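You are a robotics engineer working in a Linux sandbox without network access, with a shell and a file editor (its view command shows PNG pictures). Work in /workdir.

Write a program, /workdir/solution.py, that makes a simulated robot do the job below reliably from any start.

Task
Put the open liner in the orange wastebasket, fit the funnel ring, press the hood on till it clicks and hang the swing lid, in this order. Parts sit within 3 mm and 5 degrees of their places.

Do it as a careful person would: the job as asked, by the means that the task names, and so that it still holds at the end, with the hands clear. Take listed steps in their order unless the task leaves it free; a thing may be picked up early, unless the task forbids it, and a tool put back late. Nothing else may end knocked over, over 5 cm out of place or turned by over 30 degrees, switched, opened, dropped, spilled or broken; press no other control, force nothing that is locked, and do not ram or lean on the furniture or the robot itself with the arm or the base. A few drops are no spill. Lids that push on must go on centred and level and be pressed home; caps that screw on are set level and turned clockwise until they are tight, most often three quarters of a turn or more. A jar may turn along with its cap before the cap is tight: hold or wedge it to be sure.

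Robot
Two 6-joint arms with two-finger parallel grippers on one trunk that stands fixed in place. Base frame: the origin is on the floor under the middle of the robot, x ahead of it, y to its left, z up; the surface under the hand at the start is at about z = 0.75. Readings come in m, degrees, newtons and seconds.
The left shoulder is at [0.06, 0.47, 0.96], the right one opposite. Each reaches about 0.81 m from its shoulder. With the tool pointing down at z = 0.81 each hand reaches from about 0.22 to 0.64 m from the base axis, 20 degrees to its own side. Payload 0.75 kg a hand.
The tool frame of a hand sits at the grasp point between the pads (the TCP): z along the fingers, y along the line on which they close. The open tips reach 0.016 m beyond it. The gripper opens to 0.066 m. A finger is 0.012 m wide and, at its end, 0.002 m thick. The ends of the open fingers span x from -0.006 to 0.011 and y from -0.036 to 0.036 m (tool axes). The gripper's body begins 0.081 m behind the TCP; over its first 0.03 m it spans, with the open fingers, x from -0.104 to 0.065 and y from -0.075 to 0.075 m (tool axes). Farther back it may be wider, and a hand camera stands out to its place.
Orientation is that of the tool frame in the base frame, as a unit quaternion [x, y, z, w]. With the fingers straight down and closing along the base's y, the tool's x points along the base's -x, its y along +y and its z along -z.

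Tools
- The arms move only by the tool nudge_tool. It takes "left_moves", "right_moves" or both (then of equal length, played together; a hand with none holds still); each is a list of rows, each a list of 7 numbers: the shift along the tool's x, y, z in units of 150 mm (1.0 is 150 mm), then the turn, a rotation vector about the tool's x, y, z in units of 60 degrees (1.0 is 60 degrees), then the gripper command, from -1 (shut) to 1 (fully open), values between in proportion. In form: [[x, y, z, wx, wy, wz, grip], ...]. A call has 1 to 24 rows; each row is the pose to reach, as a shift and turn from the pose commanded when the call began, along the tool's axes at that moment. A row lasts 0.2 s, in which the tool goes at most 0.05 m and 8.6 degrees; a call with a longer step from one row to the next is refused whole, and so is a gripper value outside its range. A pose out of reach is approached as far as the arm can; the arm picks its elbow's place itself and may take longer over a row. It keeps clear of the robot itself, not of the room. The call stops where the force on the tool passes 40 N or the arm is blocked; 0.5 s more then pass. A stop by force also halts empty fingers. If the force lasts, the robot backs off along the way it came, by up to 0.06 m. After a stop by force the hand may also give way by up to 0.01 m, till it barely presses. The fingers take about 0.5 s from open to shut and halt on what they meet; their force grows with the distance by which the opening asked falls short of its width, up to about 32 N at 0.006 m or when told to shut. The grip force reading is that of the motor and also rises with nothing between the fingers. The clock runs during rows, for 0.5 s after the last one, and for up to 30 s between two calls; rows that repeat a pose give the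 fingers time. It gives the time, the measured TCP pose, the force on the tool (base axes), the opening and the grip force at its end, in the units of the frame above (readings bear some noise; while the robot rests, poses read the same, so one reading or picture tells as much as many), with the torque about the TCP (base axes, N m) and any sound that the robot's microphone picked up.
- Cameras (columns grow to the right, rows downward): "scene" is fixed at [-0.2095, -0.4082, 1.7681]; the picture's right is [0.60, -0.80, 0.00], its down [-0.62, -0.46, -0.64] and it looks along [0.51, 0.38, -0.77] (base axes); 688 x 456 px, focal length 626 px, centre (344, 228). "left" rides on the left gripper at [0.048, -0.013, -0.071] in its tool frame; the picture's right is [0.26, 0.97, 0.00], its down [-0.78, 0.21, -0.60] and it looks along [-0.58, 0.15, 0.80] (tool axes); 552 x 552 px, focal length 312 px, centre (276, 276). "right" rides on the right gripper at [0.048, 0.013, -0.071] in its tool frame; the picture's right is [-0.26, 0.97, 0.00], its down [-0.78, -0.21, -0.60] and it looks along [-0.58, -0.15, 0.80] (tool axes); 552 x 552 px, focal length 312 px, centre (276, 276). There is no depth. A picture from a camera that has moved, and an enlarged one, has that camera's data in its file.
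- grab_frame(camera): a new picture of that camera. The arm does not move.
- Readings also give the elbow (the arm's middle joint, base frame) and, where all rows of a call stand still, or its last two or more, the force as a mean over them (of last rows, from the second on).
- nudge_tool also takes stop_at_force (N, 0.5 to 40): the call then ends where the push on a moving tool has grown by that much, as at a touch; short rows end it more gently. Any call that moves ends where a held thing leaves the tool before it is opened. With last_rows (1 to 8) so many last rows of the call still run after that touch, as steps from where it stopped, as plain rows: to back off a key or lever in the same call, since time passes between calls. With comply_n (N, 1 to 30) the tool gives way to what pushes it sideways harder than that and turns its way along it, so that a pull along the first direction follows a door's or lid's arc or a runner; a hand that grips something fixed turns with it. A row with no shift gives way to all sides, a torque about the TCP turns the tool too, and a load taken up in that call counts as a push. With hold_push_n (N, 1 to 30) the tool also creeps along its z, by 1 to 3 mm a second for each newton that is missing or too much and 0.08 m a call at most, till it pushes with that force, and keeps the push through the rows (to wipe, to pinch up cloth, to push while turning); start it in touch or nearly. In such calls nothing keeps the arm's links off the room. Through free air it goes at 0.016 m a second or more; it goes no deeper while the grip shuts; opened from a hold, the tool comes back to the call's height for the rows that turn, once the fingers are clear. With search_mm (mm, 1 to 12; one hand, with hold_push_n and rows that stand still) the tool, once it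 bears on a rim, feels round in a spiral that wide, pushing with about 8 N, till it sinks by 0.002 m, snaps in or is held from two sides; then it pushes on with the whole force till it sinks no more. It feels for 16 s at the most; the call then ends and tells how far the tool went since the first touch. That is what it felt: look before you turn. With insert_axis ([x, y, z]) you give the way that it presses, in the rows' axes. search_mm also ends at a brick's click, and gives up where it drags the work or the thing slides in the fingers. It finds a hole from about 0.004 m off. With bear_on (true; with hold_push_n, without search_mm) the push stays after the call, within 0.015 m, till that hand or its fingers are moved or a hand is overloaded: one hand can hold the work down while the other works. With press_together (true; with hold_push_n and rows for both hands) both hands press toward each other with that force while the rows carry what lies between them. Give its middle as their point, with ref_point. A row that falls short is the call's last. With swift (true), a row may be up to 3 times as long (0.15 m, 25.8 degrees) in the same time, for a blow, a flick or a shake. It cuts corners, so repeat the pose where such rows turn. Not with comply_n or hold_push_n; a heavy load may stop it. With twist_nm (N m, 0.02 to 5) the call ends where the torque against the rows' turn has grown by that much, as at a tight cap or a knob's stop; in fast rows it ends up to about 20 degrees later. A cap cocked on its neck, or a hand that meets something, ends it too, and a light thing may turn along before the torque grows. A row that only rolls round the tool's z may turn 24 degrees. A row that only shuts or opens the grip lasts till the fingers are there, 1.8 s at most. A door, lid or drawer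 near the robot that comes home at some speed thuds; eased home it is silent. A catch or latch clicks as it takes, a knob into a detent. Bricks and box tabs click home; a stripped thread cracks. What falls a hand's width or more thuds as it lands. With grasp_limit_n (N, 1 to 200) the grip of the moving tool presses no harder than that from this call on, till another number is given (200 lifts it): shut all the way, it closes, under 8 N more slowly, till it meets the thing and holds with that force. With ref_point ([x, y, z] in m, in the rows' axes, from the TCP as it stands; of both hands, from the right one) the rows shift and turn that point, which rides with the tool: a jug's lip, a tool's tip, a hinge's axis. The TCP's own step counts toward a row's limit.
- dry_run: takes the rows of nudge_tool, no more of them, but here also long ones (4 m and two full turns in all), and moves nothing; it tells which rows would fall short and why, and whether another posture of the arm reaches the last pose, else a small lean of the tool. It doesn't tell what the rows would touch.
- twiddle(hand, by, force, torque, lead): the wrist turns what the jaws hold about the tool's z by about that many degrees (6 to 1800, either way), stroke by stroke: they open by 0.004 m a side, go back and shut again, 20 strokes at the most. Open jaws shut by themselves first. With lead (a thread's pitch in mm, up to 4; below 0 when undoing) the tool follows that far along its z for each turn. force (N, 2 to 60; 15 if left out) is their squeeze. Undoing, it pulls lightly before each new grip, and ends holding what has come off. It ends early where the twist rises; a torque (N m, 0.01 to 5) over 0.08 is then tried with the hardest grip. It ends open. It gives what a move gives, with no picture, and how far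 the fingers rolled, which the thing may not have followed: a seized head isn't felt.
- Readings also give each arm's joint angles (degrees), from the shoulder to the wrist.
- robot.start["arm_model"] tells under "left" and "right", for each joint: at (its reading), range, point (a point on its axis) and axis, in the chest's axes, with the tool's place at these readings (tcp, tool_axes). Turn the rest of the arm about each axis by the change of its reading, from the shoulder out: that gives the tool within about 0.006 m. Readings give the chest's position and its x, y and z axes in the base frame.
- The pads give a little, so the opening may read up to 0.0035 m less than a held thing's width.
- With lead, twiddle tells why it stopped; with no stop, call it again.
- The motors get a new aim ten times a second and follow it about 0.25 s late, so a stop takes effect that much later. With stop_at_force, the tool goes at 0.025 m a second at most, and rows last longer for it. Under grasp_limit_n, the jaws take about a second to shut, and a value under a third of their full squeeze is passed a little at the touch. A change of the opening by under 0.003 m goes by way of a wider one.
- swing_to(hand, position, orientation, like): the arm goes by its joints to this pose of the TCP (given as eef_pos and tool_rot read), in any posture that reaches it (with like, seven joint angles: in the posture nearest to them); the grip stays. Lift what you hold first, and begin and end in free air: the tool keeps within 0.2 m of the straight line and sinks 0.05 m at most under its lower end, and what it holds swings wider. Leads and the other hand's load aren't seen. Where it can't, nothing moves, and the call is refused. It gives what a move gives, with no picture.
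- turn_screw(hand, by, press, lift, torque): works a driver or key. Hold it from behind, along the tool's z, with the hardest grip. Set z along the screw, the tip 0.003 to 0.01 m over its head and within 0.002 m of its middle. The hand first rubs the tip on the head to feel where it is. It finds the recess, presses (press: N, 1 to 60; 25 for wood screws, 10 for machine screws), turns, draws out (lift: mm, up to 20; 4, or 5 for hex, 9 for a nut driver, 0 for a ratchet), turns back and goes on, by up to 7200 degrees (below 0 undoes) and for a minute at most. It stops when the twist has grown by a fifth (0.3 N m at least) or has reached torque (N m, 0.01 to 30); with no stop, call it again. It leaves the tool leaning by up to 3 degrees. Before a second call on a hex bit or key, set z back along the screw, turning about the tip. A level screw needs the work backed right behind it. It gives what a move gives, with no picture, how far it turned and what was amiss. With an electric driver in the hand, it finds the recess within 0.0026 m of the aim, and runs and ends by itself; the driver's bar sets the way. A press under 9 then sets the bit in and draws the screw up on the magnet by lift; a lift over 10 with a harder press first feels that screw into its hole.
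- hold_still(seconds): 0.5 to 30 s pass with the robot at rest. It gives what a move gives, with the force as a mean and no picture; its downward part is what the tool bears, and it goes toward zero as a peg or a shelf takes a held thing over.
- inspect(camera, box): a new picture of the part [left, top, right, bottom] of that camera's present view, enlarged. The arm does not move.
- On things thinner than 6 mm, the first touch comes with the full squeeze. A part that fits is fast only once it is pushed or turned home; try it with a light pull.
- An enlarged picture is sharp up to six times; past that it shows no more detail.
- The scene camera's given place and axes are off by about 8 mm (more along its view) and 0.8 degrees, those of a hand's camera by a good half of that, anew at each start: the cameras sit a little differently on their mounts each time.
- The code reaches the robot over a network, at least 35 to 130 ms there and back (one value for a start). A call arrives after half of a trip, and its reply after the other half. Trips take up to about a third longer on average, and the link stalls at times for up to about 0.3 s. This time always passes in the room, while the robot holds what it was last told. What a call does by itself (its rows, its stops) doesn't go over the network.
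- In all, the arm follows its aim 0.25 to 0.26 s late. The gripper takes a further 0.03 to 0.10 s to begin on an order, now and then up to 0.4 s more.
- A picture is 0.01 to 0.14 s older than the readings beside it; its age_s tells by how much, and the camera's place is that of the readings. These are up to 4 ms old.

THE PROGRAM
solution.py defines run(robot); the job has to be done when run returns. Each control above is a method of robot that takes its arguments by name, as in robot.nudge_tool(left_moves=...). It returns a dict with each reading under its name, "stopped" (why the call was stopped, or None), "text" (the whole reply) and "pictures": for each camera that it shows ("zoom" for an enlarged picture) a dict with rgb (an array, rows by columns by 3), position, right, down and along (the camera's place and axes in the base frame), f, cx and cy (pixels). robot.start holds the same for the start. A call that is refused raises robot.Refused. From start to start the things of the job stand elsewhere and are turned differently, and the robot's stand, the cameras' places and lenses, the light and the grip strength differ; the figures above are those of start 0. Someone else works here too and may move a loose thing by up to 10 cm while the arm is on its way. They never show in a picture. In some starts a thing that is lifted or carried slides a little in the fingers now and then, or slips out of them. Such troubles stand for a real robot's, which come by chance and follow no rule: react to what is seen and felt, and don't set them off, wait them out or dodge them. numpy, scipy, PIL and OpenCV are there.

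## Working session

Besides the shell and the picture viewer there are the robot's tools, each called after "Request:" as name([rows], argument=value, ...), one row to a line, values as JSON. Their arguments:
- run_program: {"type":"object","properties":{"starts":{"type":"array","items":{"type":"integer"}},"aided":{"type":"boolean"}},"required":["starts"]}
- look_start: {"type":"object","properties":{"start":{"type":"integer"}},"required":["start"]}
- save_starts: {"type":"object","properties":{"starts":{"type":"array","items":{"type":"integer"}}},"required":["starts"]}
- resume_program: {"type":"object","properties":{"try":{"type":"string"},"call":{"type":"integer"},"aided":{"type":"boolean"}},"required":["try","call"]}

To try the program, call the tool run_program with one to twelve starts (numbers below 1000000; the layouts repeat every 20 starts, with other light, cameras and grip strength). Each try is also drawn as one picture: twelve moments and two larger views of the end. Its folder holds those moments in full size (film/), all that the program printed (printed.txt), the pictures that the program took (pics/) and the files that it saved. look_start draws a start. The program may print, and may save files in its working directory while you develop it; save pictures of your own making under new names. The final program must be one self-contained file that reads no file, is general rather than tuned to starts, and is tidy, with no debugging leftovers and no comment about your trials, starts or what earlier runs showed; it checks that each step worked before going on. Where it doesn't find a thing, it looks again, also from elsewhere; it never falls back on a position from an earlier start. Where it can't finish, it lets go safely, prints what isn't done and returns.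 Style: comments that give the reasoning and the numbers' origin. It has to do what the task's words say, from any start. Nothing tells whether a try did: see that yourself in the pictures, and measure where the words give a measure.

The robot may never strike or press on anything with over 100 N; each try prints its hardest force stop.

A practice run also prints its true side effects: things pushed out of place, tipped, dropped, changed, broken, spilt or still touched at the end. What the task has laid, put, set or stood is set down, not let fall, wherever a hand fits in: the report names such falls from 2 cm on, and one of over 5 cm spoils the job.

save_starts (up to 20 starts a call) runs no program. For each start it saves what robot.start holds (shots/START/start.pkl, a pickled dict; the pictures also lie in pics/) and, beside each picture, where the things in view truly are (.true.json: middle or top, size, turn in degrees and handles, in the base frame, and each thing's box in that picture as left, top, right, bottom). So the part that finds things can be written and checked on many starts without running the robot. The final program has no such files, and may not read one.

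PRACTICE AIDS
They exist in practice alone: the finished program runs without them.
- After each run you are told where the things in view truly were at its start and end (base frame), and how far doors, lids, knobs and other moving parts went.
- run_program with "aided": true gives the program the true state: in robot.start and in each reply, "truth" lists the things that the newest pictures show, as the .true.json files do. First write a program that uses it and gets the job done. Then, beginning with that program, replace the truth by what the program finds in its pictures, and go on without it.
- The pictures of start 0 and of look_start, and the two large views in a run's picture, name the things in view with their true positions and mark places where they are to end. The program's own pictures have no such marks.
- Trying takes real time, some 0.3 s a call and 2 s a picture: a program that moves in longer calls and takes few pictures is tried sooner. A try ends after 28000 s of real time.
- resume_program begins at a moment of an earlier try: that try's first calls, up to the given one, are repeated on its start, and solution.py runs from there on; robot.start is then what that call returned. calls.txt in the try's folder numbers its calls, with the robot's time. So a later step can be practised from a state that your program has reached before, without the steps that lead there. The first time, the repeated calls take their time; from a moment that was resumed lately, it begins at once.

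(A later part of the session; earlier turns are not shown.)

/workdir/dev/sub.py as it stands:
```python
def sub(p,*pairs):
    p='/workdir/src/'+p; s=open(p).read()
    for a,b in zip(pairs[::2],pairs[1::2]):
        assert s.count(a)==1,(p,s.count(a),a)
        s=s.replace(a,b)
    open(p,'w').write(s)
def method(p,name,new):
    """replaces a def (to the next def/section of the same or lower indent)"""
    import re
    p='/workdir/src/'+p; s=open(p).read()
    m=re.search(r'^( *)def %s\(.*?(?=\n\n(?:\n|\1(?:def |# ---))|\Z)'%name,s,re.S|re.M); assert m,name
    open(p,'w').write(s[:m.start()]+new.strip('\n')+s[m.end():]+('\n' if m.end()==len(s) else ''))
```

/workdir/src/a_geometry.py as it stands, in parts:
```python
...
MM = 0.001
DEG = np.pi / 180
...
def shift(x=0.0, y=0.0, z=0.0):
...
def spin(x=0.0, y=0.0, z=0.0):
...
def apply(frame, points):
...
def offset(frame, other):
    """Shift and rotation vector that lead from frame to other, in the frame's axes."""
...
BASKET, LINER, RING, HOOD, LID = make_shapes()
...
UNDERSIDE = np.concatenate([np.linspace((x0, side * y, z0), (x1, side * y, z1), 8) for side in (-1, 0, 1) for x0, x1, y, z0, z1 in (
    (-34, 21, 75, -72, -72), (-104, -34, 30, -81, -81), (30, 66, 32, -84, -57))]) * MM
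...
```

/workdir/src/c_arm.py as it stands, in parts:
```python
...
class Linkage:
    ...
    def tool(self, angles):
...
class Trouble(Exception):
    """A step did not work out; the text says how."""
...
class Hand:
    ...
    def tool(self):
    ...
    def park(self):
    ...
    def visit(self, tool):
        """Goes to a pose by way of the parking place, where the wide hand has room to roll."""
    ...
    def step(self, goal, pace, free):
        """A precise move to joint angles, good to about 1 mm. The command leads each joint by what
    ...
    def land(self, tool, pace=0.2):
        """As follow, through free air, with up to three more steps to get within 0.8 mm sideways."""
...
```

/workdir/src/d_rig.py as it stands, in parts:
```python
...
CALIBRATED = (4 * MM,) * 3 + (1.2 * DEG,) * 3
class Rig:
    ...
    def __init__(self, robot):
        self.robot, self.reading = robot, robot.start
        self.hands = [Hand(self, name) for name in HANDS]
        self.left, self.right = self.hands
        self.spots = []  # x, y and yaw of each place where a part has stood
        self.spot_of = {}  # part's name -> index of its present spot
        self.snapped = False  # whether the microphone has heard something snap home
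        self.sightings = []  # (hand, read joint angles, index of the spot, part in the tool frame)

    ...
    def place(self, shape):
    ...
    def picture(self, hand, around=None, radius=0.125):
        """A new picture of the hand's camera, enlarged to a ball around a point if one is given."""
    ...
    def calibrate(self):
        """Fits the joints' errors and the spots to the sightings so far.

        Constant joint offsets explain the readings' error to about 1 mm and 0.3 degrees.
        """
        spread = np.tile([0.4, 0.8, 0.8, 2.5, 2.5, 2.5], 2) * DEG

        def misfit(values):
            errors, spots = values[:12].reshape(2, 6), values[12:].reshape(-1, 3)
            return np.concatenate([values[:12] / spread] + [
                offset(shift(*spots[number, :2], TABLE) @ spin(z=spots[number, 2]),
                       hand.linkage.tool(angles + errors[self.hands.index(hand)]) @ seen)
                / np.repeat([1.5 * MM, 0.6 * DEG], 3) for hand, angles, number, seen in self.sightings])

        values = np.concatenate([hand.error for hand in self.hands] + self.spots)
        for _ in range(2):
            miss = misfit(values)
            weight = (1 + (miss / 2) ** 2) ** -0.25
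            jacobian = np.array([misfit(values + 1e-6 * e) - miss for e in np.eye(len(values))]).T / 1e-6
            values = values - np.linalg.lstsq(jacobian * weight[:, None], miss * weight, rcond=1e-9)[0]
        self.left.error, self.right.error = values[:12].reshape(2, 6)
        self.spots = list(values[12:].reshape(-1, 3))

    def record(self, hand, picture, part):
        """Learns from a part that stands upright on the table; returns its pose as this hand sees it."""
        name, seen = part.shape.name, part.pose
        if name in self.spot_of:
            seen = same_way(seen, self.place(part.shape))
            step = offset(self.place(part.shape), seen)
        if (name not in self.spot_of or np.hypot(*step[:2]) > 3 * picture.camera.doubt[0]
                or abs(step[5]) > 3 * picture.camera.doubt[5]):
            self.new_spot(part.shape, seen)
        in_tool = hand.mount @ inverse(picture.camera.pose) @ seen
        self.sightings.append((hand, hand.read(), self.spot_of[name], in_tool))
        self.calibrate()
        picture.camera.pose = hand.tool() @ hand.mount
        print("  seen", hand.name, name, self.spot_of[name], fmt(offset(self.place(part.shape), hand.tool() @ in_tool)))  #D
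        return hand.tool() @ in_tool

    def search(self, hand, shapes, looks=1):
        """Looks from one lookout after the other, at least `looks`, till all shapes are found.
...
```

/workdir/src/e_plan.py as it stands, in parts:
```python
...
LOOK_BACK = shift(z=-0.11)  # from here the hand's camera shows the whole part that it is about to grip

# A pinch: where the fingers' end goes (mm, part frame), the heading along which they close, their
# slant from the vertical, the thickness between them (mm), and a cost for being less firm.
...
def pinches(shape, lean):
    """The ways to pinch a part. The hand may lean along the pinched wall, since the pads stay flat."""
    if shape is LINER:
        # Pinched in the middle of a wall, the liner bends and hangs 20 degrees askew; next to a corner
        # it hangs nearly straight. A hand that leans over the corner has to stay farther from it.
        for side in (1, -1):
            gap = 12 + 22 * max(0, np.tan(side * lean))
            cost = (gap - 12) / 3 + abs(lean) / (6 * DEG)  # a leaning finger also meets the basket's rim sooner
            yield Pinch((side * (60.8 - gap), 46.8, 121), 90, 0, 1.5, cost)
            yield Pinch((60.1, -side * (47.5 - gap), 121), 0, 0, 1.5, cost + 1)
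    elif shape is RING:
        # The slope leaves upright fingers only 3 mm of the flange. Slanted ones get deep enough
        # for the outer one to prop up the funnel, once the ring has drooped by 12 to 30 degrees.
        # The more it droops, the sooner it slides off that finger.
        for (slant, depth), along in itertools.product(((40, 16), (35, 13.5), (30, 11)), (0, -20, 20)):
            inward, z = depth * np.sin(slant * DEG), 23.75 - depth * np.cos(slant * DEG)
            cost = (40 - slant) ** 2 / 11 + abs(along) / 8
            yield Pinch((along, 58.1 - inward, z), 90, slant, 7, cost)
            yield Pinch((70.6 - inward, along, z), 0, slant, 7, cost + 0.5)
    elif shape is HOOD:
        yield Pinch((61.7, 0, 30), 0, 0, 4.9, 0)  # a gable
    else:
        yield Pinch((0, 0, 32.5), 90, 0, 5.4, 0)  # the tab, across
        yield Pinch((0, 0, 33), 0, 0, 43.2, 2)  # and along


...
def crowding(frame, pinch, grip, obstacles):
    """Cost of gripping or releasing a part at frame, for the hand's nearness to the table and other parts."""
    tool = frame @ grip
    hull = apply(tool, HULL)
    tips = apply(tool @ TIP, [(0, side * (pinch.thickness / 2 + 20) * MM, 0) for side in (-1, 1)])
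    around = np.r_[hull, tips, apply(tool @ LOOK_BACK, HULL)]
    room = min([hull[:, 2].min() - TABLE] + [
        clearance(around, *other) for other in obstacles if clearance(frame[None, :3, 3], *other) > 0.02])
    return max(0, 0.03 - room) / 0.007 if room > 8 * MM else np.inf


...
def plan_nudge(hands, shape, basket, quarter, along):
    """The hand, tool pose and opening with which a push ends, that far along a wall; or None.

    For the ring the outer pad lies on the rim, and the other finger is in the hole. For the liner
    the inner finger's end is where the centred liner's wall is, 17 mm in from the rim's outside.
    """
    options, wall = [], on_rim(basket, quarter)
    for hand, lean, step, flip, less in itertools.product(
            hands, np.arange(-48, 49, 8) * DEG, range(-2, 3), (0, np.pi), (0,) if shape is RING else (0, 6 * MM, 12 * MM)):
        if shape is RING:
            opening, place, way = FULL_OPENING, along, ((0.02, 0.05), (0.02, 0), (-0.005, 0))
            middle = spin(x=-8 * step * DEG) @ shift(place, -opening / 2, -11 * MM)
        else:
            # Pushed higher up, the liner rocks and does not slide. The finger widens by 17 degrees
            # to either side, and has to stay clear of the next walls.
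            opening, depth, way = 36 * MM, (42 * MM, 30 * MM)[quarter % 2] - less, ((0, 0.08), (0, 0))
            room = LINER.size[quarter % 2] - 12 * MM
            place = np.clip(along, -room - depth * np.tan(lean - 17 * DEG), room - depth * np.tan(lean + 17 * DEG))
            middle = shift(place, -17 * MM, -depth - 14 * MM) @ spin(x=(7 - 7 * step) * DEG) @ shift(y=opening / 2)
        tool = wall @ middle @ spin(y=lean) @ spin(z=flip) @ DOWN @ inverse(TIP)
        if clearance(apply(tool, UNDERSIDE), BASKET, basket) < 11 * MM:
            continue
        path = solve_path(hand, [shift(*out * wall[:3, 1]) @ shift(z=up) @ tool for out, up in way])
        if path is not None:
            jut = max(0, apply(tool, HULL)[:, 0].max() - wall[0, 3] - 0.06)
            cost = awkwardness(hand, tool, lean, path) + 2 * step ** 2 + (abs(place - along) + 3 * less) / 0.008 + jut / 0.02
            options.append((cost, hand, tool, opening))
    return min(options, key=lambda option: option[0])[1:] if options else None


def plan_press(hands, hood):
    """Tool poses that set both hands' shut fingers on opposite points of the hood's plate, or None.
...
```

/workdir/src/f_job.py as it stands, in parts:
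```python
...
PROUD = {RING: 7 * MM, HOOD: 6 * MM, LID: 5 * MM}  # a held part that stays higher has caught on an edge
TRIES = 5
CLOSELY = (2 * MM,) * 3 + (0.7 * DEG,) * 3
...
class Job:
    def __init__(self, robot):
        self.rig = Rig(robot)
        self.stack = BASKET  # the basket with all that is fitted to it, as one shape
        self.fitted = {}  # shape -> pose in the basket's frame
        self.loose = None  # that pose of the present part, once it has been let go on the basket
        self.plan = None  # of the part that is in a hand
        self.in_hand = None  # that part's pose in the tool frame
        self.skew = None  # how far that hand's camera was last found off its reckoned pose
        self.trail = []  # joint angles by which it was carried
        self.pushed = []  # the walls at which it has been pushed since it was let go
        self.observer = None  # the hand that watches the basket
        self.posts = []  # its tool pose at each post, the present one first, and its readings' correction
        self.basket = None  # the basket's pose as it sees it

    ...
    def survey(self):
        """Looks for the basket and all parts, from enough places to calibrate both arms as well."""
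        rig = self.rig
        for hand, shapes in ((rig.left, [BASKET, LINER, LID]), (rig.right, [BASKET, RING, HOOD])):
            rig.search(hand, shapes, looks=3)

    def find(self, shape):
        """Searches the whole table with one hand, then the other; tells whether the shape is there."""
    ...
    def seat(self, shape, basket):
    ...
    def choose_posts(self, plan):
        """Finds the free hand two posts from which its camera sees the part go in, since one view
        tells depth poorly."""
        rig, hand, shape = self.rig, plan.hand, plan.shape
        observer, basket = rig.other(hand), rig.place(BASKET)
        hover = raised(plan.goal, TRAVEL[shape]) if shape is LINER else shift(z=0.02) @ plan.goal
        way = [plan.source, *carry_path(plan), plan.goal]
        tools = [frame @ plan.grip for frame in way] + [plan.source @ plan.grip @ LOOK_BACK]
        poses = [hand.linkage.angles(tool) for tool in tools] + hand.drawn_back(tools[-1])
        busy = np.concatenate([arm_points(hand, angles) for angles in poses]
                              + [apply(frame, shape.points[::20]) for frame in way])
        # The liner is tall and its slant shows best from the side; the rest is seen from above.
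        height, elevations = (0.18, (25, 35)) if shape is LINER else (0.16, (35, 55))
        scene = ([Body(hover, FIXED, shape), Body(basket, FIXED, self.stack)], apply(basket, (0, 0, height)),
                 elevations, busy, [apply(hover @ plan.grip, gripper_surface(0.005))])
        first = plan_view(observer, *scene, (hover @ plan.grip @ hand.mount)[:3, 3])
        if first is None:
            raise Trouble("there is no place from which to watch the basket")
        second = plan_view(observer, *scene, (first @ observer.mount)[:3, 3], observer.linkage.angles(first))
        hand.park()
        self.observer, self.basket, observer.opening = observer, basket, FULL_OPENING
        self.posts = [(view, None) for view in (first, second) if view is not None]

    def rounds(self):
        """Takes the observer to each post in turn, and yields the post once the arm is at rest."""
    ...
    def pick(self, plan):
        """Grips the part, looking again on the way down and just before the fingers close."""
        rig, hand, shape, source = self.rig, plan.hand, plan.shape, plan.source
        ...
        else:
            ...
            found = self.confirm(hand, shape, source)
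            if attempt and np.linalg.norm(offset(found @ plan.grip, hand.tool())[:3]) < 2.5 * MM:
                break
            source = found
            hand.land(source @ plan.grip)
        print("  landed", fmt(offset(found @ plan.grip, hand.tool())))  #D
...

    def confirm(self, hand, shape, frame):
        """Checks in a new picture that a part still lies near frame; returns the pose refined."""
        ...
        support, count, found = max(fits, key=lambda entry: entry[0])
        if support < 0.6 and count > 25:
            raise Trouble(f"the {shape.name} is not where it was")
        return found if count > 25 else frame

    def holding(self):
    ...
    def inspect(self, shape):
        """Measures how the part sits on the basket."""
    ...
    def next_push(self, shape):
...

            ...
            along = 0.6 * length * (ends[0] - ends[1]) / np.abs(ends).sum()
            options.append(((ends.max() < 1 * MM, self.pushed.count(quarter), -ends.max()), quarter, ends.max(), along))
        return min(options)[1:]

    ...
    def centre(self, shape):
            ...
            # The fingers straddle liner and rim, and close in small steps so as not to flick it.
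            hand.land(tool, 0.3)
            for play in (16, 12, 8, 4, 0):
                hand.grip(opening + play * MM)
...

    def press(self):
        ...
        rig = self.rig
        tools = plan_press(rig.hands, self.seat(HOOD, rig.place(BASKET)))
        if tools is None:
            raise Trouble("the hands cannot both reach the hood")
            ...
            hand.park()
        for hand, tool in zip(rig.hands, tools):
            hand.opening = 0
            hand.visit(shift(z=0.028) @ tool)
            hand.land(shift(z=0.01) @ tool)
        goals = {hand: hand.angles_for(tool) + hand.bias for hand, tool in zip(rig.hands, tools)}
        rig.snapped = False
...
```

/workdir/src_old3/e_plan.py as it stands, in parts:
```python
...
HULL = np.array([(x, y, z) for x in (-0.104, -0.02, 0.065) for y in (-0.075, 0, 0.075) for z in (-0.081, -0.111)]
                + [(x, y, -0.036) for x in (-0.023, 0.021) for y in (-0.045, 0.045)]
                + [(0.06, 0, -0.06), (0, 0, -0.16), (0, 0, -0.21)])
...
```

```bash
cd /workdir/dev && cat > ed.py <<'EOF'
from sub import *
sub('d_rig.py',
'''        self.snapped = False  # whether''','''        self.leeway = (0.05, 15 * DEG)  # a part that seems farther off its spot has been moved; wide till calibrated
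        self.snapped = False  # whether''',
'''        if (name not in self.spot_of or np.hypot(*step[:2]) > 3 * picture.camera.doubt[0]
                or abs(step[5]) > 3 * picture.camera.doubt[5]):
''','''        if name not in self.spot_of or np.hypot(*step[:2]) > self.leeway[0] or abs(step[5]) > self.leeway[1]:
''',
'[0.4, 0.8, 0.8, 2.5, 2.5, 2.5]','[0.8, 0.8, 0.8, 2.5, 2.5, 2.5]')
sub('e_plan.py',
'gap = 12 + 22 * max','gap = 14 + 22 * max','cost = (gap - 12) / 3','cost = (gap - 14) / 3',
'''    around = np.r_[hull, tips, apply(tool @ LOOK_BACK, HULL)]
''','''    around = np.r_[tips, apply(tool, SWEPT)]
''',
'''# A pinch: where''','''# Points that the gripper passes on its way from there.
SWEPT = np.concatenate([np.r_[HULL, UNDERSIDE] + LOOK_BACK[:3, 3] * share for share in np.linspace(0, 1, 5)])

# A pinch: where''',
'+ 2 * step ** 2 +','+ 2 * step ** 2 + 2 * (step > 0) +')
sub('f_job.py',
'''            rig.search(hand, shapes, looks=3)
''','''            rig.search(hand, shapes, looks=3)
        rig.leeway = (3 * CALIBRATED[0], 3 * CALIBRATED[5])
''',
'TRIES = 5','TRIES = 8',
'''            if attempt and np.linalg.norm(offset(found @ plan.grip, hand.tool())[:3]) < 2.5 * MM:
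                break
            source = found
''','''            if attempt and np.linalg.norm(offset(found @ plan.grip, hand.tool())[:3]) < 2 * MM + shape.slack:
                break
            source = found
            if not attempt:  # the last of the arm's lag is taken out before the fingers reach the part
                hand.land(source @ plan.grip @ shift(z=-0.022))
''',
'''        if support < 0.6 and count > 25:
            raise Trouble(f"the {shape.name} is not where it was")
        return found if count > 25 else frame
''','''        if support > 0.6 and count > 25:
            return found
        # Too little may show to tell, and a glossy wall of the liner can look as grey as the table.
        if count > 25 and not (shape is LINER and fits[0][0] > 0.45):
            raise Trouble(f"the {shape.name} is not where it was")
        return frame
''',
'''        self.observer = None  # the hand''','''        self.short = np.zeros(4)  # by how much the pushes at each wall have fallen short
        self.observer = None  # the hand''',
'((ends.max() < 1 * MM, self.pushed.count(quarter), -ends.max())','((ends.max() < 1.8 * MM, self.pushed.count(quarter), -ends.max())',
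'''            hand.land(tool, 0.3)
            for play''','''            tool = shift(*outward * self.short[quarter]) @ tool
            hand.land(tool, 0.3)
            for play''',
'''        hand.park()
        self.inspect(shape)

    def press''','''        hand.park()
        self.inspect(shape)
        self.short[quarter] -= np.clip(0.8 * (spin(z=-quarter * np.pi / 2) @ self.loose)[1, 3], -3 * MM, 3 * MM)

    def press''',
'''        self.pushed = []
        self.inspect(shape)''','''        self.pushed, self.short = [], np.zeros(4)
        self.inspect(shape)''',
'''        tools = plan_press(rig.hands, self.seat(HOOD, rig.place(BASKET)))
''','''        frame = rig.place(BASKET) @ self.loose
        tools = plan_press(rig.hands, self.seat(HOOD, rig.place(BASKET)))
''',
'''        for hand, tool in zip(rig.hands, tools):
            hand.opening = 0
            hand.visit(shift(z=0.028) @ tool)
            hand.land(shift(z=0.01) @ tool)
''','''        for number, hand in enumerate(rig.hands):
            hand.opening = 0
            hand.visit(shift(z=0.028) @ tools[number])
            with contextlib.suppress(Trouble):  # the other hand may hide too much
                tools[number] = shift(*(self.confirm(hand, HOOD, frame) - frame)[:2, 3]) @ tools[number]
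            hand.land(shift(z=0.01) @ tools[number])
''')
EOF
python3 ed.py && time python3 t_route.py v
```

```text
 0  14s
 1 ring r 62,0/35 l24 t -55 c11 16s
 2  lid l 0,0/0 l16 t 108 c1 + l 0,0/0 l40 t -10 c3 21s
 3 iner l -22,46/0 l48 t  66 c31 |  lid l 0,0/0 l24 t -95 c7 + r 0,0/0 l48 t -21 c10 | g lid views 0 16s
 4 iner l 60,-19/0 l32 t -95 c19 | ring r 62,20/35 l16 t 999 c14 |  lid l 0,0/0 l 0 t  86 c1 + l 0,0/0 l40 t  -2 c7 25s
 5 iner l 28,46/0 l40 t 999 c22 | ring r 60,20/40 l24 t  12 c25 28s
 6 iner l 28,46/0 l40 t  18 c17 | hood r 61,0/0 l 0 t   4 c0 + r 61,0/0 l48 t  31 c7 |  lid l 0,0/0 l48 t  15 c8 !leaf32 13s
 7 iner l 33,46/0 l32 t  -1 c13 | ring r 20,52/30 l 0 t 122 c13 + r 60,0/40 l 0 t  12 c2 | hood r 61,0/0 l 0 t  72 c0 !div14 31s
 8  13s
 9  16s
10  18s
11 ring r 65,0/30 l 0 t  99 c13 17s
12 iner l 46,46/0 l 0 t   7 c0 + r -43,46/0 l 8 t -89 c5 | ring r 20,52/30 l 8 t -13 c16 31s
13  lid l 0,0/0 l40 t   9 c12 !leaf1 20s
14 iner l 60,-23/0 l24 t -81 c12 | ring r 0,52/30 l 0 t 123 c12 | hood r 61,0/0 l16 t 100 c6 !div18 36s
15 iner l -46,46/0 l 0 t  87 c1 + r 60,27/0 l16 t -14 c8 |  lid l 0,0/0 l56 t -98 c16 25s
16 ring r 62,0/35 l16 t-110 c26 |  lid l 0,0/0 l 8 t  55 c0 !leaf11 37s
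17 iner l 60,-23/0 l24 t -73 c12 | hood r 61,0/0 l 0 t  69 c0 + r 61,0/0 l48 t  20 c11 !div8 17s
18 iner l -28,46/0 l40 t  72 c23 |  lid l 0,0/0 l48 t 999 c13 21s
19  17s
real	3m45.426s
user	7m15.331s
sys	0m1.527s
```

```bash
cd /workdir && cat mk.sh && wc -l src/* && ls && cat dev/s.sh dev/d.sh
```

```text
#!/bin/bash
# no argument: final file; "dev": with diagnostics; other: experiment
cd /workdir
if [ -z "$1" ]; then cat src/[a-z]_*.py | grep -v '#D$' > solution.py
else cat src/[a-z]_*.py dev/exp_base.py dev/$1.py > solution.py; fi
python3 -m py_compile solution.py
   245 src/a_geometry.py
   334 src/b_vision.py
   216 src/c_arm.py
   156 src/d_rig.py
   351 src/e_plan.py
   606 src/f_job.py
  1908 total
__pycache__
dev
mk.sh
mont.py
pics
runs
shots
solution.py
src
src_old2
src_old3
src_old4
src_old5
src_old6
start0
v
#!/bin/bash
# s.sh RUN... : summary
for r in "$@"; do echo "#### $r"; grep -v 'seen \|relocate\|  post\|landed\|  @\|confirm\|  fit \|tint\|width' /workdir/runs/$r/diag.txt | awk '/in hand/{skip=1;next} /TRUE/{if(skip){skip=0;next}} /  miss/{n++;next} /  push/{skip=1;p=$0;next} {if(n){printf "(%d looks)",n;n=0}; if(p){print p;p=""}; print}' | sed 's/ basket \[0\.[0-9]*, .*//; s/  */ /g' | cut -c1-150; done
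#!/bin/bash
# d.sh RUN FROM TO : diagnostics between two headings
sed -n "/^== $2/,/^== ${3:-zzz}/p" /workdir/runs/$1/diag.txt | grep -v 'seen \|relocate\|confirm\|  post\|landed' | sed 's/ basket \[0\.[0-9]*, .*//; s/  */ /g' | cut -c1-170
```

```bash
cd /workdir && cat src/f_job.py
```

```text
# ---------------------------------------------------------------- the job

ORDER = (LINER, RING, HOOD, LID)
# How far a seated part may seem off, along (mm) and about (degrees) x, y and z. The liner has play,
# and gets the task's 3 mm less the measuring's error. The ring has to lie flat on the rim, and the
# hood's skirt centres it. Hood and lid are either home, or one end is up by 8 mm or more.
SEATED = {LINER: (1.5, 1.5, 4, 3, 3, 2.3), RING: (2.4, 2.4, 8, 1.6, 1.6, 2),
          HOOD: (5, 5, 8, 3, 2.5, 4), LID: (5, 5, 5, 6, 2.5, 3)}
# The demand sideways eases with each push, since what then still seems off is the measuring's error.
EASING = (1, 1, 1.15, 1.3, 1.5, 4)
PROUD = {RING: 7 * MM, HOOD: 6 * MM, LID: 5 * MM}  # a held part that stays higher has caught on an edge
TRIES = 8
CLOSELY = (2 * MM,) * 3 + (0.7 * DEG,) * 3
LYING = (8 * MM, 8 * MM, 3 * MM, 1 * DEG, 1 * DEG, 4 * DEG)
ROUGHLY = (5 * MM,) * 3 + (3 * DEG,) * 3
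RETURNED = (1 * MM,) * 3 + (0.2 * DEG,) * 3  # a camera that has come back to a post
ON_TOOL = (0.3 * MM,) * 3 + (0.1 * DEG,) * 3  # a camera in the frame of its own hand
UNTOUCHED = (0.5 * MM, 0.5 * MM, 0.2 * MM, 0.1 * DEG, 0.1 * DEG, 0.2 * DEG)
NUDGED = (3 * MM, 3 * MM, 0.3 * MM, 0.3 * DEG, 0.3 * DEG, 1.5 * DEG)
NEAR_SEARCH = (11, 7, 5, 3, 2.5)


class Job:
    def __init__(self, robot):
        self.rig = Rig(robot)
        self.stack = BASKET  # the basket with all that is fitted to it, as one shape
        self.fitted = {}  # shape -> pose in the basket's frame
        self.loose = None  # that pose of the present part, once it has been let go on the basket
        self.plan = None  # of the part that is in a hand
        self.in_hand = None  # that part's pose in the tool frame
        self.skew = None  # how far that hand's camera was last found off its reckoned pose
        self.trail = []  # joint angles by which it was carried
        self.pushed = []  # the walls at which it has been pushed since it was let go
        self.short = np.zeros(4)  # by how much the pushes at each wall have fallen short
        self.observer = None  # the hand that watches the basket
        self.posts = []  # its tool pose at each post, the present one first, and its readings' correction
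        self.basket = None  # the basket's pose as it sees it

    # ------------------------------------------------------------ finding

    def survey(self):
        """Looks for the basket and all parts, from enough places to calibrate both arms as well."""
        rig = self.rig
        for hand, shapes in ((rig.left, [BASKET, LINER, LID]), (rig.right, [BASKET, RING, HOOD])):
            rig.search(hand, shapes, looks=3)
        rig.leeway = (3 * CALIBRATED[0], 3 * CALIBRATED[5])

    def find(self, shape):
        """Searches the whole table with one hand, then the other; tells whether the shape is there."""
        rig = self.rig
        side = rig.place(shape)[1, 3] if shape.name in rig.spot_of else 0
        return any(not rig.search(hand, [shape]) for hand in sorted(rig.hands, key=lambda hand: -hand.side * side))

    def seat(self, shape, basket):
        return basket @ shift(z=SEAT[shape])

    def whole(self, shape):
        """The basket with all that is on it."""
        if self.loose is None:
            return self.stack
        both = self.stack.joined(shape, self.loose)
        both.slack = 1.3 * MM  # the part's pose is known no better
        return both

    def desk(self, shape):
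        """What is around when this part is moved."""
        rig = self.rig
        places = {other: rig.place(other) for other in (self.stack, *ORDER) if other.name in rig.spot_of}
        return Desk([entry for entry in places.items() if entry[0] not in (shape, *self.fitted)],
                    [places[other][:2, 3] for other in (shape, *self.fitted) if other in places],
                    np.mean([frame[:2, 3] for frame in places.values()], 0),
                    min(apply(frame, other.points)[:, 0].min() for other, frame in places.items()))

    def choose_posts(self, plan):
        """Finds the free hand two posts from which its camera sees the part go in, since one view
        tells depth poorly."""
        rig, hand, shape = self.rig, plan.hand, plan.shape
        observer, basket = rig.other(hand), rig.place(BASKET)
        hover = raised(plan.goal, TRAVEL[shape]) if shape is LINER else shift(z=0.02) @ plan.goal
        way = [plan.source, *carry_path(plan), plan.goal]
        tools = [frame @ plan.grip for frame in way] + [plan.source @ plan.grip @ LOOK_BACK]
        poses = [hand.linkage.angles(tool) for tool in tools] + hand.drawn_back(tools[-1])
        busy = np.concatenate([arm_points(hand, angles) for angles in poses]
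                              + [apply(frame, shape.points[::20]) for frame in way])
        # The liner is tall and its slant shows best from the side; the rest is seen from above.
        height, elevations = (0.18, (25, 35)) if shape is LINER else (0.16, (35, 55))
        scene = ([Body(hover, FIXED, shape), Body(basket, FIXED, self.stack)], apply(basket, (0, 0, height)),
                 elevations, busy, [apply(hover @ plan.grip, gripper_surface(0.005))])
        first = plan_view(observer, *scene, (hover @ plan.grip @ hand.mount)[:3, 3])
        if first is None:
            raise Trouble("there is no place from which to watch the basket")
        second = plan_view(observer, *scene, (first @ observer.mount)[:3, 3], observer.linkage.angles(first))
        hand.park()
        self.observer, self.basket, observer.opening = observer, basket, FULL_OPENING
        self.posts = [(view, None) for view in (first, second) if view is not None]

    def rounds(self):
        """Takes the observer to each post in turn, and yields the post once the arm is at rest."""
        for number, post in enumerate(self.posts):
            if number:
                self.observer.go(post[0])
            elif np.linalg.norm((post[0] - self.observer.tool())[:3, 3]) > 0.03:
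                self.observer.visit(post[0])
            self.rig.rest()
            yield post
        self.posts.reverse()

    def fix_posts(self, shape):
        """Has the observer fix its own pose by the basket from each post, while nothing is in the way."""
        rig, observer, fixed = self.rig, self.observer, []
        for view, _ in self.rounds():
            picture = rig.picture(observer, apply(self.basket, (0, 0, 0.11)))
            seen = rig.relocate(observer, self.whole(shape), picture)
            fixed.insert(0, (view, inverse(seen) @ picture.camera.pose @ inverse(observer.as_read() @ observer.mount)))
            print("  post", (apply(inverse(self.basket), (view @ observer.mount)[:3, 3]) / MM).round())  #D
        self.basket = rig.place(BASKET)
        self.posts = [(view, self.basket @ correction) for view, correction in fixed]

    # ------------------------------------------------------------ fetching

    def pick(self, plan):
        """Grips the part, looking again on the way down and just before the fingers close."""
        rig, hand, shape, source = self.rig, plan.hand, plan.shape, plan.source
        play = 16 if shape is RING else 24  # under the ring's flange there is little room for a finger
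        hand.opening = min(FULL_OPENING, (plan.pinch.thickness + play) * MM)
        hand.visit(source @ plan.grip @ LOOK_BACK)
        if self.loose is None and shape is not LINER:  # too little of the liner shows to learn from
            source = same_way(rig.relocate(hand, shape, rig.picture(hand)), source)
        else:
            source = self.confirm(hand, shape, source)
        hand.glide(source @ plan.grip @ shift(z=-0.035))
        for attempt in range(3):
            found = self.confirm(hand, shape, source)
            if attempt and np.linalg.norm(offset(found @ plan.grip, hand.tool())[:3]) < 2 * MM + shape.slack:
                break
            source = found
            if not attempt:  # the last of the arm's lag is taken out before the fingers reach the part
                hand.land(source @ plan.grip @ shift(z=-0.022))
            hand.land(source @ plan.grip)
        print("  landed", fmt(offset(found @ plan.grip, hand.tool())))  #D
        self.plan, self.in_hand, self.skew, self.trail = plan._replace(source=found), inverse(plan.grip), np.eye(4), []
        hand.grip(0)
        print("  width", hand.width(), rig.reading[hand.name + "_grasp_force"])  #D
        self.check_grip()
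        if self.loose is None:
            hand.glide(shift(z=0.04) @ hand.tool(), 0.25)
        else:
            hand.follow(shift(z=0.024) @ hand.tool(), 0.2)
        hand.glide(raised(found, TRAVEL[shape]) @ plan.grip)
        self.check_grip()

    def confirm(self, hand, shape, frame):
        """Checks in a new picture that a part still lies near frame; returns the pose refined."""
        picture, fits = self.rig.picture(hand), []
        picture.camera.doubt = np.array(ON_TOOL)
        body, within = (shape, np.eye(4)) if self.loose is None else (self.whole(shape), self.loose)
        for doubt, reaches in ((CLOSELY, NEAR_SEARCH), (LYING, WIDE_SEARCH)):
            part = Body(frame @ inverse(within), doubt, body)
            fit([picture], [part], reaches)
            fits.append((*picture.support(part), part.pose @ within))
            print("  confirm %.2f/%d" % fits[-1][:2], fmt(offset(frame, fits[-1][2])))  #D
            if fits[-1][0] > 0.8:
                break
        support, count, found = max(fits, key=lambda entry: entry[0])
        if support > 0.6 and count > 25:
            return found
        # Too little may show to tell, and a glossy wall of the liner can look as grey as the table.
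        if count > 25 and not (shape is LINER and fits[0][0] > 0.45):
            raise Trouble(f"the {shape.name} is not where it was")
        return frame

    def holding(self):
        """Whether the pinch holds; the pads give, so the opening reads a little under the thickness."""
        thickness = self.plan.pinch.thickness * MM
        return max(0.5 * MM, thickness - 4.3 * MM) < self.plan.hand.width() < thickness + 4 * MM

    def check_grip(self):
        if not self.holding():
            self.plan.hand.caution += 1
            raise Trouble(f"the {self.plan.shape.name} is not firmly in the fingers")

    def carry(self):
        """Takes the held part to over its goal."""
        plan = self.plan
        self.trail = [plan.hand.angles_for(frame @ plan.grip) for frame in carry_path(plan)]
        plan.hand.move(self.trail, 0.6)
        self.check_grip()

    def set_down(self, frame):
        """Lowers the held part and lets it go."""
        plan = self.plan
        plan.hand.glide(shift(z=0.02) @ frame @ plan.grip, 0.3)
        plan.hand.follow(frame @ plan.grip)
        self.release()

    def release(self):
        """Opens the fingers by no more than there is room for, and takes the hand away."""
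        shape, hand = self.plan.shape, self.plan.hand
        tool, width, self.plan = hand.tool(), hand.width(), None
        if shape is RING:
            # Drawn out, the slanted fingers would hook the funnel and drag it along. So they open
            # step by step, while the hand rises by a little more than the lower one sinks.
            for step in range(1, 7):
                hand.grip(width + step * 7 * MM)
                hand.follow(shift(z=step * (3.5 * abs(tool[2, 1]) + 1) * MM) @ tool)
            way = np.array([0, 0, 1])
        else:
            hand.grip(width + (2.5 if shape is LINER else 12) * MM)
            # They leave as straight up as their pads allow, since moving along the wall would drag the part.
            way = unit((0, 0, 1) - tool[:3, 1] * tool[2, 1])
        hand.follow(shift(*0.024 * way) @ hand.tool())
        hand.glide(shift(*0.015 * way) @ hand.tool(), 0.2)
        hand.opening = min(hand.opening + 0.01, FULL_OPENING)
        hand.park()

    def put_back(self):
        """After a mishap: a part that is still held goes back whence it came, and both hands get clear."""
        plan = self.plan
        if plan and plan.hand.width() > 0.4 * MM:
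            hand = plan.hand
            if self.trail:
                hand.glide(raised(hand.tool(), hand.linkage.tool(self.trail[-1] + hand.error)[2, 3]), 0.25)
                nearest = np.abs(self.trail - hand.read()).max(1).argmin()
                hand.move(self.trail[nearest::-1], 0.6)
            self.set_down(plan.source)
            if plan.source[2, 3] < TABLE + 2 * MM:
                self.loose = None
        elif plan:
            plan.hand.grip(0.02)
            self.plan = None
        with contextlib.suppress(Trouble):  # the right hand may be in its way
            self.rig.left.retreat()
        self.rig.right.retreat()
        self.rig.left.retreat()

    # ------------------------------------------------------------ fitting

    def measure(self, shape, starts, basket_doubt, doubt=ROUGHLY):
        """Fits a part, from the best of several first guesses, and the basket to new pictures.

        The observer has seen the basket uncovered from its posts, so its views are the reference.
        """
        rig, observer, pictures = self.rig, self.observer, []
        middle = apply(starts[0], (0, 0, shape.size[2] / 2)) * 0.6 + apply(self.basket, (0, 0, 0.1)) * 0.4
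        for _, correction in self.rounds():
            pictures.append(rig.picture(observer, middle, 0.125 + 0.4 * max(0, middle[2] - 0.9)))
            if correction is not None:
                pictures[-1].camera = Body(correction @ observer.as_read() @ observer.mount, RETURNED)
        watching = list(pictures)
        if self.plan and shape is not LINER:  # the liner fills the view of the hand that holds it
            pictures.append(rig.picture(self.plan.hand))
            pictures[-1].camera.pose = pictures[-1].camera.pose @ self.skew
        cameras, fits = [picture.camera.pose for picture in pictures], []
        for start in starts:
            for picture, camera in zip(pictures, cameras):
                picture.camera.pose = camera
            bodies = part, stack = Body(start, doubt, shape), Body(self.basket, basket_doubt, self.stack)
            fit(pictures, bodies)
            fits.append((agreement(watching, part, bodies), agreement(watching, stack, bodies),
                         part.pose, stack.pose, pictures[-1].camera.pose))
            notes = (notes if len(fits) > 1 else []) + [(sum(fits[-1][:2]), len(fits), " ".join("%.2f/%d" % p.support(b, bodies) for p in pictures for b in bodies), "cam", fmt(offset(cameras[-1], pictures[-1].camera.pose)), "basket", fmt(offset(self.basket, stack.pose)))]  #D
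            if any(share > (0.76 if len(fits) < 3 else 0.66) and below > 0.55 for share, below, *_ in fits):
                break
        *shares, frame, basket, camera = max(fits, key=lambda entry: entry[0] + entry[1])
        print("  fit %d of" % len(fits), *max(notes)[1:]); keep(self, shape, pictures, cameras, starts, basket_doubt, frame, basket)  #D
< truncated lines 268-315 >
...m.
            lift = shift(z=np.clip(5 * MM - over_rim(inverse(self.basket) @ tools[1], 4.5 * MM), 0, 9 * MM))
            frames[1], tools[1] = lift @ frames[1], lift @ tools[1]
        return frames, tools

    def line_up(self, basket_doubt):
        """Measures and corrects the held part till it is at the start of its way in; returns the tool poses."""
        hand = self.plan.hand
        for attempt in range(5):
            held = self.measure_held(basket_doubt if attempt == 0 else UNTOUCHED)
            frames, tools = self.tools_in()
            miss = offset(frames[0], held)
            print("  miss", fmt(miss))  #D
            # The demand eases from try to try, since the joints' friction sets a limit.
            if np.abs(miss / np.repeat([2.5 * MM, 1.5 * DEG], 3)).max() < 1 + attempt / 4:
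                return tools
            hand.land(tools[0])
        raise Trouble(f"the {self.plan.shape.name} cannot be lined up")

    def proud(self):
        """Measures by how much the held part's highest point stands above the end of its way in."""
        shape, held = self.plan.shape, self.measure_held(NUDGED)
        miss = inverse(self.tools_in()[0][2]) @ held
        print("  went in", fmt(offset(np.eye(4), miss)), "highest %.1f" % ((apply(miss, shape.points) - shape.points)[:, 2].max() / MM), self.rig.reading[self.plan.hand.name + "_contact_force"])  #D
        return (apply(miss, shape.points) - shape.points)[:, 2].max()

    def insert(self):
        """Puts the held part in its seat; backs out and tries again if it has caught on an edge."""
        plan, hand, shape = self.plan, self.plan.hand, self.plan.shape
        if shape is RING:
            droop = (54 - plan.pinch.slant) * DEG
            axis = unit(np.cross((plan.grip @ TIP)[:3, 3] * (plan.pinch.closing == 0, plan.pinch.closing == 90, 0), (0, 0, -1)))
            self.in_hand = self.in_hand @ about(apply(plan.grip @ TIP, (0, 0, -0.013)), -axis * droop)
        for attempt in range(3):
            tools = self.line_up(NUDGED if attempt else UNTOUCHED)
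            if shape is LINER:  # it has 9 mm to spare at the rim
                hand.land(tools[1], 0.25)
                self.check_grip()
                return
            hand.follow(tools[1])
            hand.follow(tools[2])
            grip = self.in_hand
            if shape is RING:
                self.in_hand = inverse(hand.tool()) @ self.tools_in()[0][2]
            proud = self.proud()
            if shape is LID and PROUD[LID] <= proud < 10 * MM:  # a pin rests on the slope beside its notch
                hand.follow(self.tools_in()[1][2])
                proud = self.proud()
            if proud < PROUD[shape]:
                return
            hand.follow(shift(z=0.01) @ tools[0], 0.2)
            self.in_hand = grip
        raise Trouble(f"the {shape.name} does not go in")

    def inspect(self, shape):
        """Measures how the part sits on the basket."""
        seat = self.seat(shape, self.basket)
        self.rig.rest(1)
        starts = [seat] + [seat @ shift(z=4 * MM) @ about((0, 0, shape.size[2] / 2), (x * 6 * DEG, y * 6 * DEG, 0))
                           for x, y in ((1, 0), (-1, 0), (0, 1), (0, -1))]
        if shape is LINER:
            observer, view = plan_overhead([self.observer, self.rig.other(self.observer)], apply(self.basket, (0, 0, 0.14)))
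            self.rig.other(observer).park()
            self.observer, self.posts, observer.opening = observer, [(view, None)], FULL_OPENING
            frame = self.measure(LINER_FLOOR, [seat], NUDGED, NUDGED)
        else:
            frame = self.measure(shape, starts, NUDGED)
        self.loose = inverse(self.basket) @ same_way(frame, self.basket)
        self.rig.new_spot(BASKET, self.basket)
        print("  sits", fmt(offset(self.seat(shape, np.eye(4)), self.loose)))  #D
        self.rig.rest(); tru(self.rig.reading, shape)  #D

    def sits(self, shape):
        """Whether the part is in its seat."""
        if self.loose is None:
            return False
        middle = shift(z=shape.size[2] / 2)
        miss = offset(self.seat(shape, np.eye(4)) @ middle, self.loose @ middle) / np.repeat([MM, DEG], 3)
        miss[[0, 1, 5]] /= EASING[len(self.pushed)]
        return (np.abs(miss) < SEATED[shape]).all()

    def next_push(self, shape):
        """The wall at which to push, by how much, and how far from the wall's middle.

        The ring is pushed inward where its flange juts out, the liner outward where it stands off.
        A push that has not helped is not repeated while another wall calls for one.
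        """
        options = []
        for quarter in range(4):
            wall, (length, width) = spin(z=quarter * np.pi / 2), np.roll(shape.size[:2], quarter)
            edge = inverse(wall) @ self.loose @ wall
            _, ends, heights = apply(edge, [(side * 0.6 * length, width, shape.size[2]) for side in (1, -1)]).T
            # An edge that is up is perched on the rim. A turned part is pushed where it is off more.
            perched = max(0, heights.min() - apply(edge, (0, 0, shape.size[2]))[2])
            ends = (ends - width) * (1 if shape is RING else -1) + perched / 2
            along = 0.6 * length * (ends[0] - ends[1]) / np.abs(ends).sum()
            options.append(((ends.max() < 1.8 * MM, self.pushed.count(quarter), -ends.max()), quarter, ends.max(), along))
        return min(options)[1:]

    def can_nudge(self, shape):
        """Whether the part is the liner or the ring and lies off the middle, but by no more than a push can mend."""
        if shape not in (LINER, RING) or self.loose is None or len(self.pushed) + 1 == len(EASING):
            return False
        miss = offset(self.seat(shape, np.eye(4)), self.loose)
        return not self.sits(shape) and np.hypot(*miss[:2]) < 0.025 and np.linalg.norm(miss[3:]) < 12 * DEG

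    def centre(self, shape):
        """Pushes the liner or the ring to the middle, and measures again."""
        rig = self.rig
        quarter, distance, along = self.next_push(shape)
        self.pushed.append(quarter)
        choice = plan_nudge(rig.hands, shape, self.basket, quarter, along)
        if choice is None:
            return
        hand, tool, opening = choice
        print("== nudge", hand.name, quarter, "%.1f" % (distance / MM), fmt(offset(on_rim(self.basket, quarter), tool @ TIP @ DOWN)), rig.reading["time_s"])  #D
        rig.other(hand).park()
        outward, frame = on_rim(self.basket, quarter)[:3, 1], self.basket @ self.loose
        aside = shift(*outward * (distance + 7 * MM if shape is RING else 0))
        hand.opening = min(opening + 26 * MM, FULL_OPENING)
        hand.visit(shift(z=0.05 if shape is RING else 0.08) @ aside @ tool)
        tool = self.confirm(hand, shape, frame) @ inverse(frame) @ tool
        if shape is RING:
            # The rim stops the pad and so serves as a gauge: the pad is sent 2.5 mm too far, for the
            # arm's errors, and the light basket gives way. It wipes down at the end, which levels a
            # ring whose far corner has dropped behind the rim.
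            home = shift(*outward * -2.5 * MM) @ tool
            hand.land(shift(z=6 * MM) @ aside @ tool)
            hand.follow(shift(z=6 * MM) @ home)
            hand.follow(home)
            rig.rest(); tru(rig.reading, shape)  #D
            hand.follow(shift(*outward * 5 * MM) @ tool)
        else:
            # The fingers straddle liner and rim, and close in small steps so as not to flick it.
            tool = shift(*outward * self.short[quarter]) @ tool
            hand.land(tool, 0.3)
            for play in (16, 12, 8, 4, 0):
                hand.grip(opening + play * MM)
            rig.rest(); print("  gauge", hand.width(), rig.reading[hand.name + "_grasp_force"]); tru(rig.reading, shape)  #D
            hand.grip(opening + 26 * MM)
            hand.follow(shift(z=0.045) @ tool, 0.3)
        hand.glide(shift(z=0.035) @ hand.tool(), 0.3)
        hand.park()
        self.inspect(shape)
        self.short[quarter] -= np.clip(0.8 * (spin(z=-quarter * np.pi / 2) @ self.loose)[1, 3], -3 * MM, 3 * MM)

    def press(self):
        """Presses the hood down with both hands, harder step by step, till it is heard to click."""
        rig = self.rig
        frame = rig.place(BASKET) @ self.loose
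        tools = plan_press(rig.hands, self.seat(HOOD, rig.place(BASKET)))
        if tools is None:
            raise Trouble("the hands cannot both reach the hood")
        print("  press", *(fmt(offset(self.seat(HOOD, rig.place(BASKET)), tool @ TIP @ DOWN)) for tool in tools))  #D
        for hand in rig.hands:
            hand.park()
        for number, hand in enumerate(rig.hands):
            hand.opening = 0
            hand.visit(shift(z=0.028) @ tools[number])
            with contextlib.suppress(Trouble):  # the other hand may hide too much
                tools[number] = shift(*(self.confirm(hand, HOOD, frame) - frame)[:2, 3]) @ tools[number]
            hand.land(shift(z=0.01) @ tools[number])
        goals = {hand: hand.angles_for(tool) + hand.bias for hand, tool in zip(rig.hands, tools)}
        rig.snapped = False
        # A command that is off by a multiple of the sag makes the soft joints push straight down,
        # and as hard with either hand.
        for push in np.arange(0, 4, 0.25):
            rig.send({hand: np.linspace(hand.aim, goal + push * hand.sag(goal), 4)[1:] for hand, goal in goals.items()})
            print("  push", push, *(rig.reading[h.name + "_contact_force"] for h in rig.hands), *(((h.tool() - t)[:3, 3] / MM).round(1) for h, t in zip(rig.hands, tools))); tru(rig.reading, HOOD)  #D
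            if rig.snapped:
                break
        rig.send({hand: np.linspace(hand.aim, hand.angles_for(shift(z=0.028) @ tool), 8)[1:]
                  for hand, tool in zip(rig.hands, tools)})
        for hand in rig.hands:
            hand.park()
        if not rig.snapped:
            raise Trouble("the hood does not click")

    # ------------------------------------------------------------ the whole

    def choose(self, shape):
        """The plan that brings the part to its seat, after moving it to within the other hand's reach if need be."""
        rig, basket = self.rig, self.rig.place(BASKET)
        seat = self.seat(shape, basket)
        if self.loose is not None:
            route = [plan_transfer(rig.hands, shape, basket @ self.loose, seat, self.desk(shape))]
        else:
            route = plan_route(rig.hands, shape, rig.place(shape), seat, self.desk(shape))
        print("==", shape.name, [desc(plan) for plan in route], rig.reading["time_s"])  #D
        if len(route) > 1:
            rig.other(route[0].hand).park()
            self.pick(route[0])
            self.carry()
            self.set_down(route[0].goal)
            rig.new_spot(shape, route[0].goal)
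            if not self.find(shape):
                raise Trouble(f"the {shape.name} is not where it was put")
            route = [plan_transfer(rig.hands, shape, rig.place(shape), seat, self.desk(shape))]
        if not route or route[0] is None:
            raise Trouble(f"neither hand can take the {shape.name} to its seat")
        return route[0]

    def mount(self, shape):
        """Takes the part from the table, or from where it sits askew, and puts it in its seat."""
        plan = self.choose(shape)
        self.choose_posts(plan)
        self.fix_posts(shape)
        self.pick(plan)
        self.carry()
        self.loose = self.seat(shape, np.eye(4))
        self.insert()
        self.release()
        self.pushed, self.short = [], np.zeros(4)
        self.inspect(shape)

    def on_table(self, shape):
        """Looks for the part on the table, and for the basket."""
        self.loose = None
        return self.find(shape) and self.find(self.stack)

    def on_basket(self, shape):
        """Looks for the basket, and for the part on it."""
        rig, self.loose = self.rig, self.seat(shape, np.eye(4))
        if not self.find(self.whole(shape)) and not self.find(self.stack) and BASKET.name not in rig.spot_of:
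            return False
        seat = self.seat(shape, rig.place(BASKET))
        plan = plan_transfer(rig.hands, shape, seat, seat, self.desk(shape))
        if plan is None:
            raise Trouble("the basket is out of reach")
        self.choose_posts(plan)
        try:
            self.inspect(shape)
        except Trouble:
            return False
        return True

    def take_stock(self, shape):
        """Finds the basket and the part anew, looking for it first where it most likely is."""
        self.put_back()
        places = (self.on_table, self.on_basket)[::1 if self.loose is None else -1]
        if not any(look(shape) for look in places):
            raise Trouble(f"the {shape.name} or the basket is not to be seen")

    def add_to_stack(self, shape):
        """Takes a seated part as done. It lies level; hood and lid also settle into the middle, more
        exactly than the pictures can tell."""
        place = self.seat(shape, np.eye(4))
        if shape in (LINER, RING):
            place = place @ shift(*self.loose[:2, 3]) @ spin(z=heading(self.loose))
        if shape is LINER and np.hypot(*place[:2, 3]) > 3 * MM:
            print(f"The liner stays {np.hypot(*place[:2, 3]) / MM:.0f} mm off the middle.")
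        self.fitted[shape], self.loose, self.pushed = place, None, []
        self.stack = self.stack.joined(shape, place, shape is not LINER)

    def complete(self, shape):
        """Fits one part; after a mishap it takes stock and tries again."""
        unsure = shape.name not in self.rig.spot_of or BASKET.name not in self.rig.spot_of
        for _ in range(TRIES):
            try:
                if unsure:
                    self.take_stock(shape)
                unsure = False
                if not self.sits(shape) and not self.can_nudge(shape):
                    self.mount(shape)
                while self.can_nudge(shape):
                    self.centre(shape)
                if self.sits(shape):
                    if shape is HOOD:
                        self.press()
                    self.add_to_stack(shape)
                    return
                print(f"The {shape.name} sits askew; once more.")
            except Trouble as trouble:
                print(f"Trouble: {trouble}.")
                unsure = True
        raise Trouble(f"the {shape.name} is not in place after {TRIES} tries")


def run(robot):
    job = Job(robot)
    try:
        job.survey()
        for shape in ORDER:
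            job.complete(shape)
    except Trouble as trouble:
        print(f"Giving up: {trouble}.")
    try:
        job.put_back()
    except Trouble as trouble:
        print(f"The hands are not parked: {trouble}.")
    missing = [shape.name for shape in ORDER if shape not in job.fitted]
    print("Not done: " + ", ".join(missing) if missing else "Done.")
```

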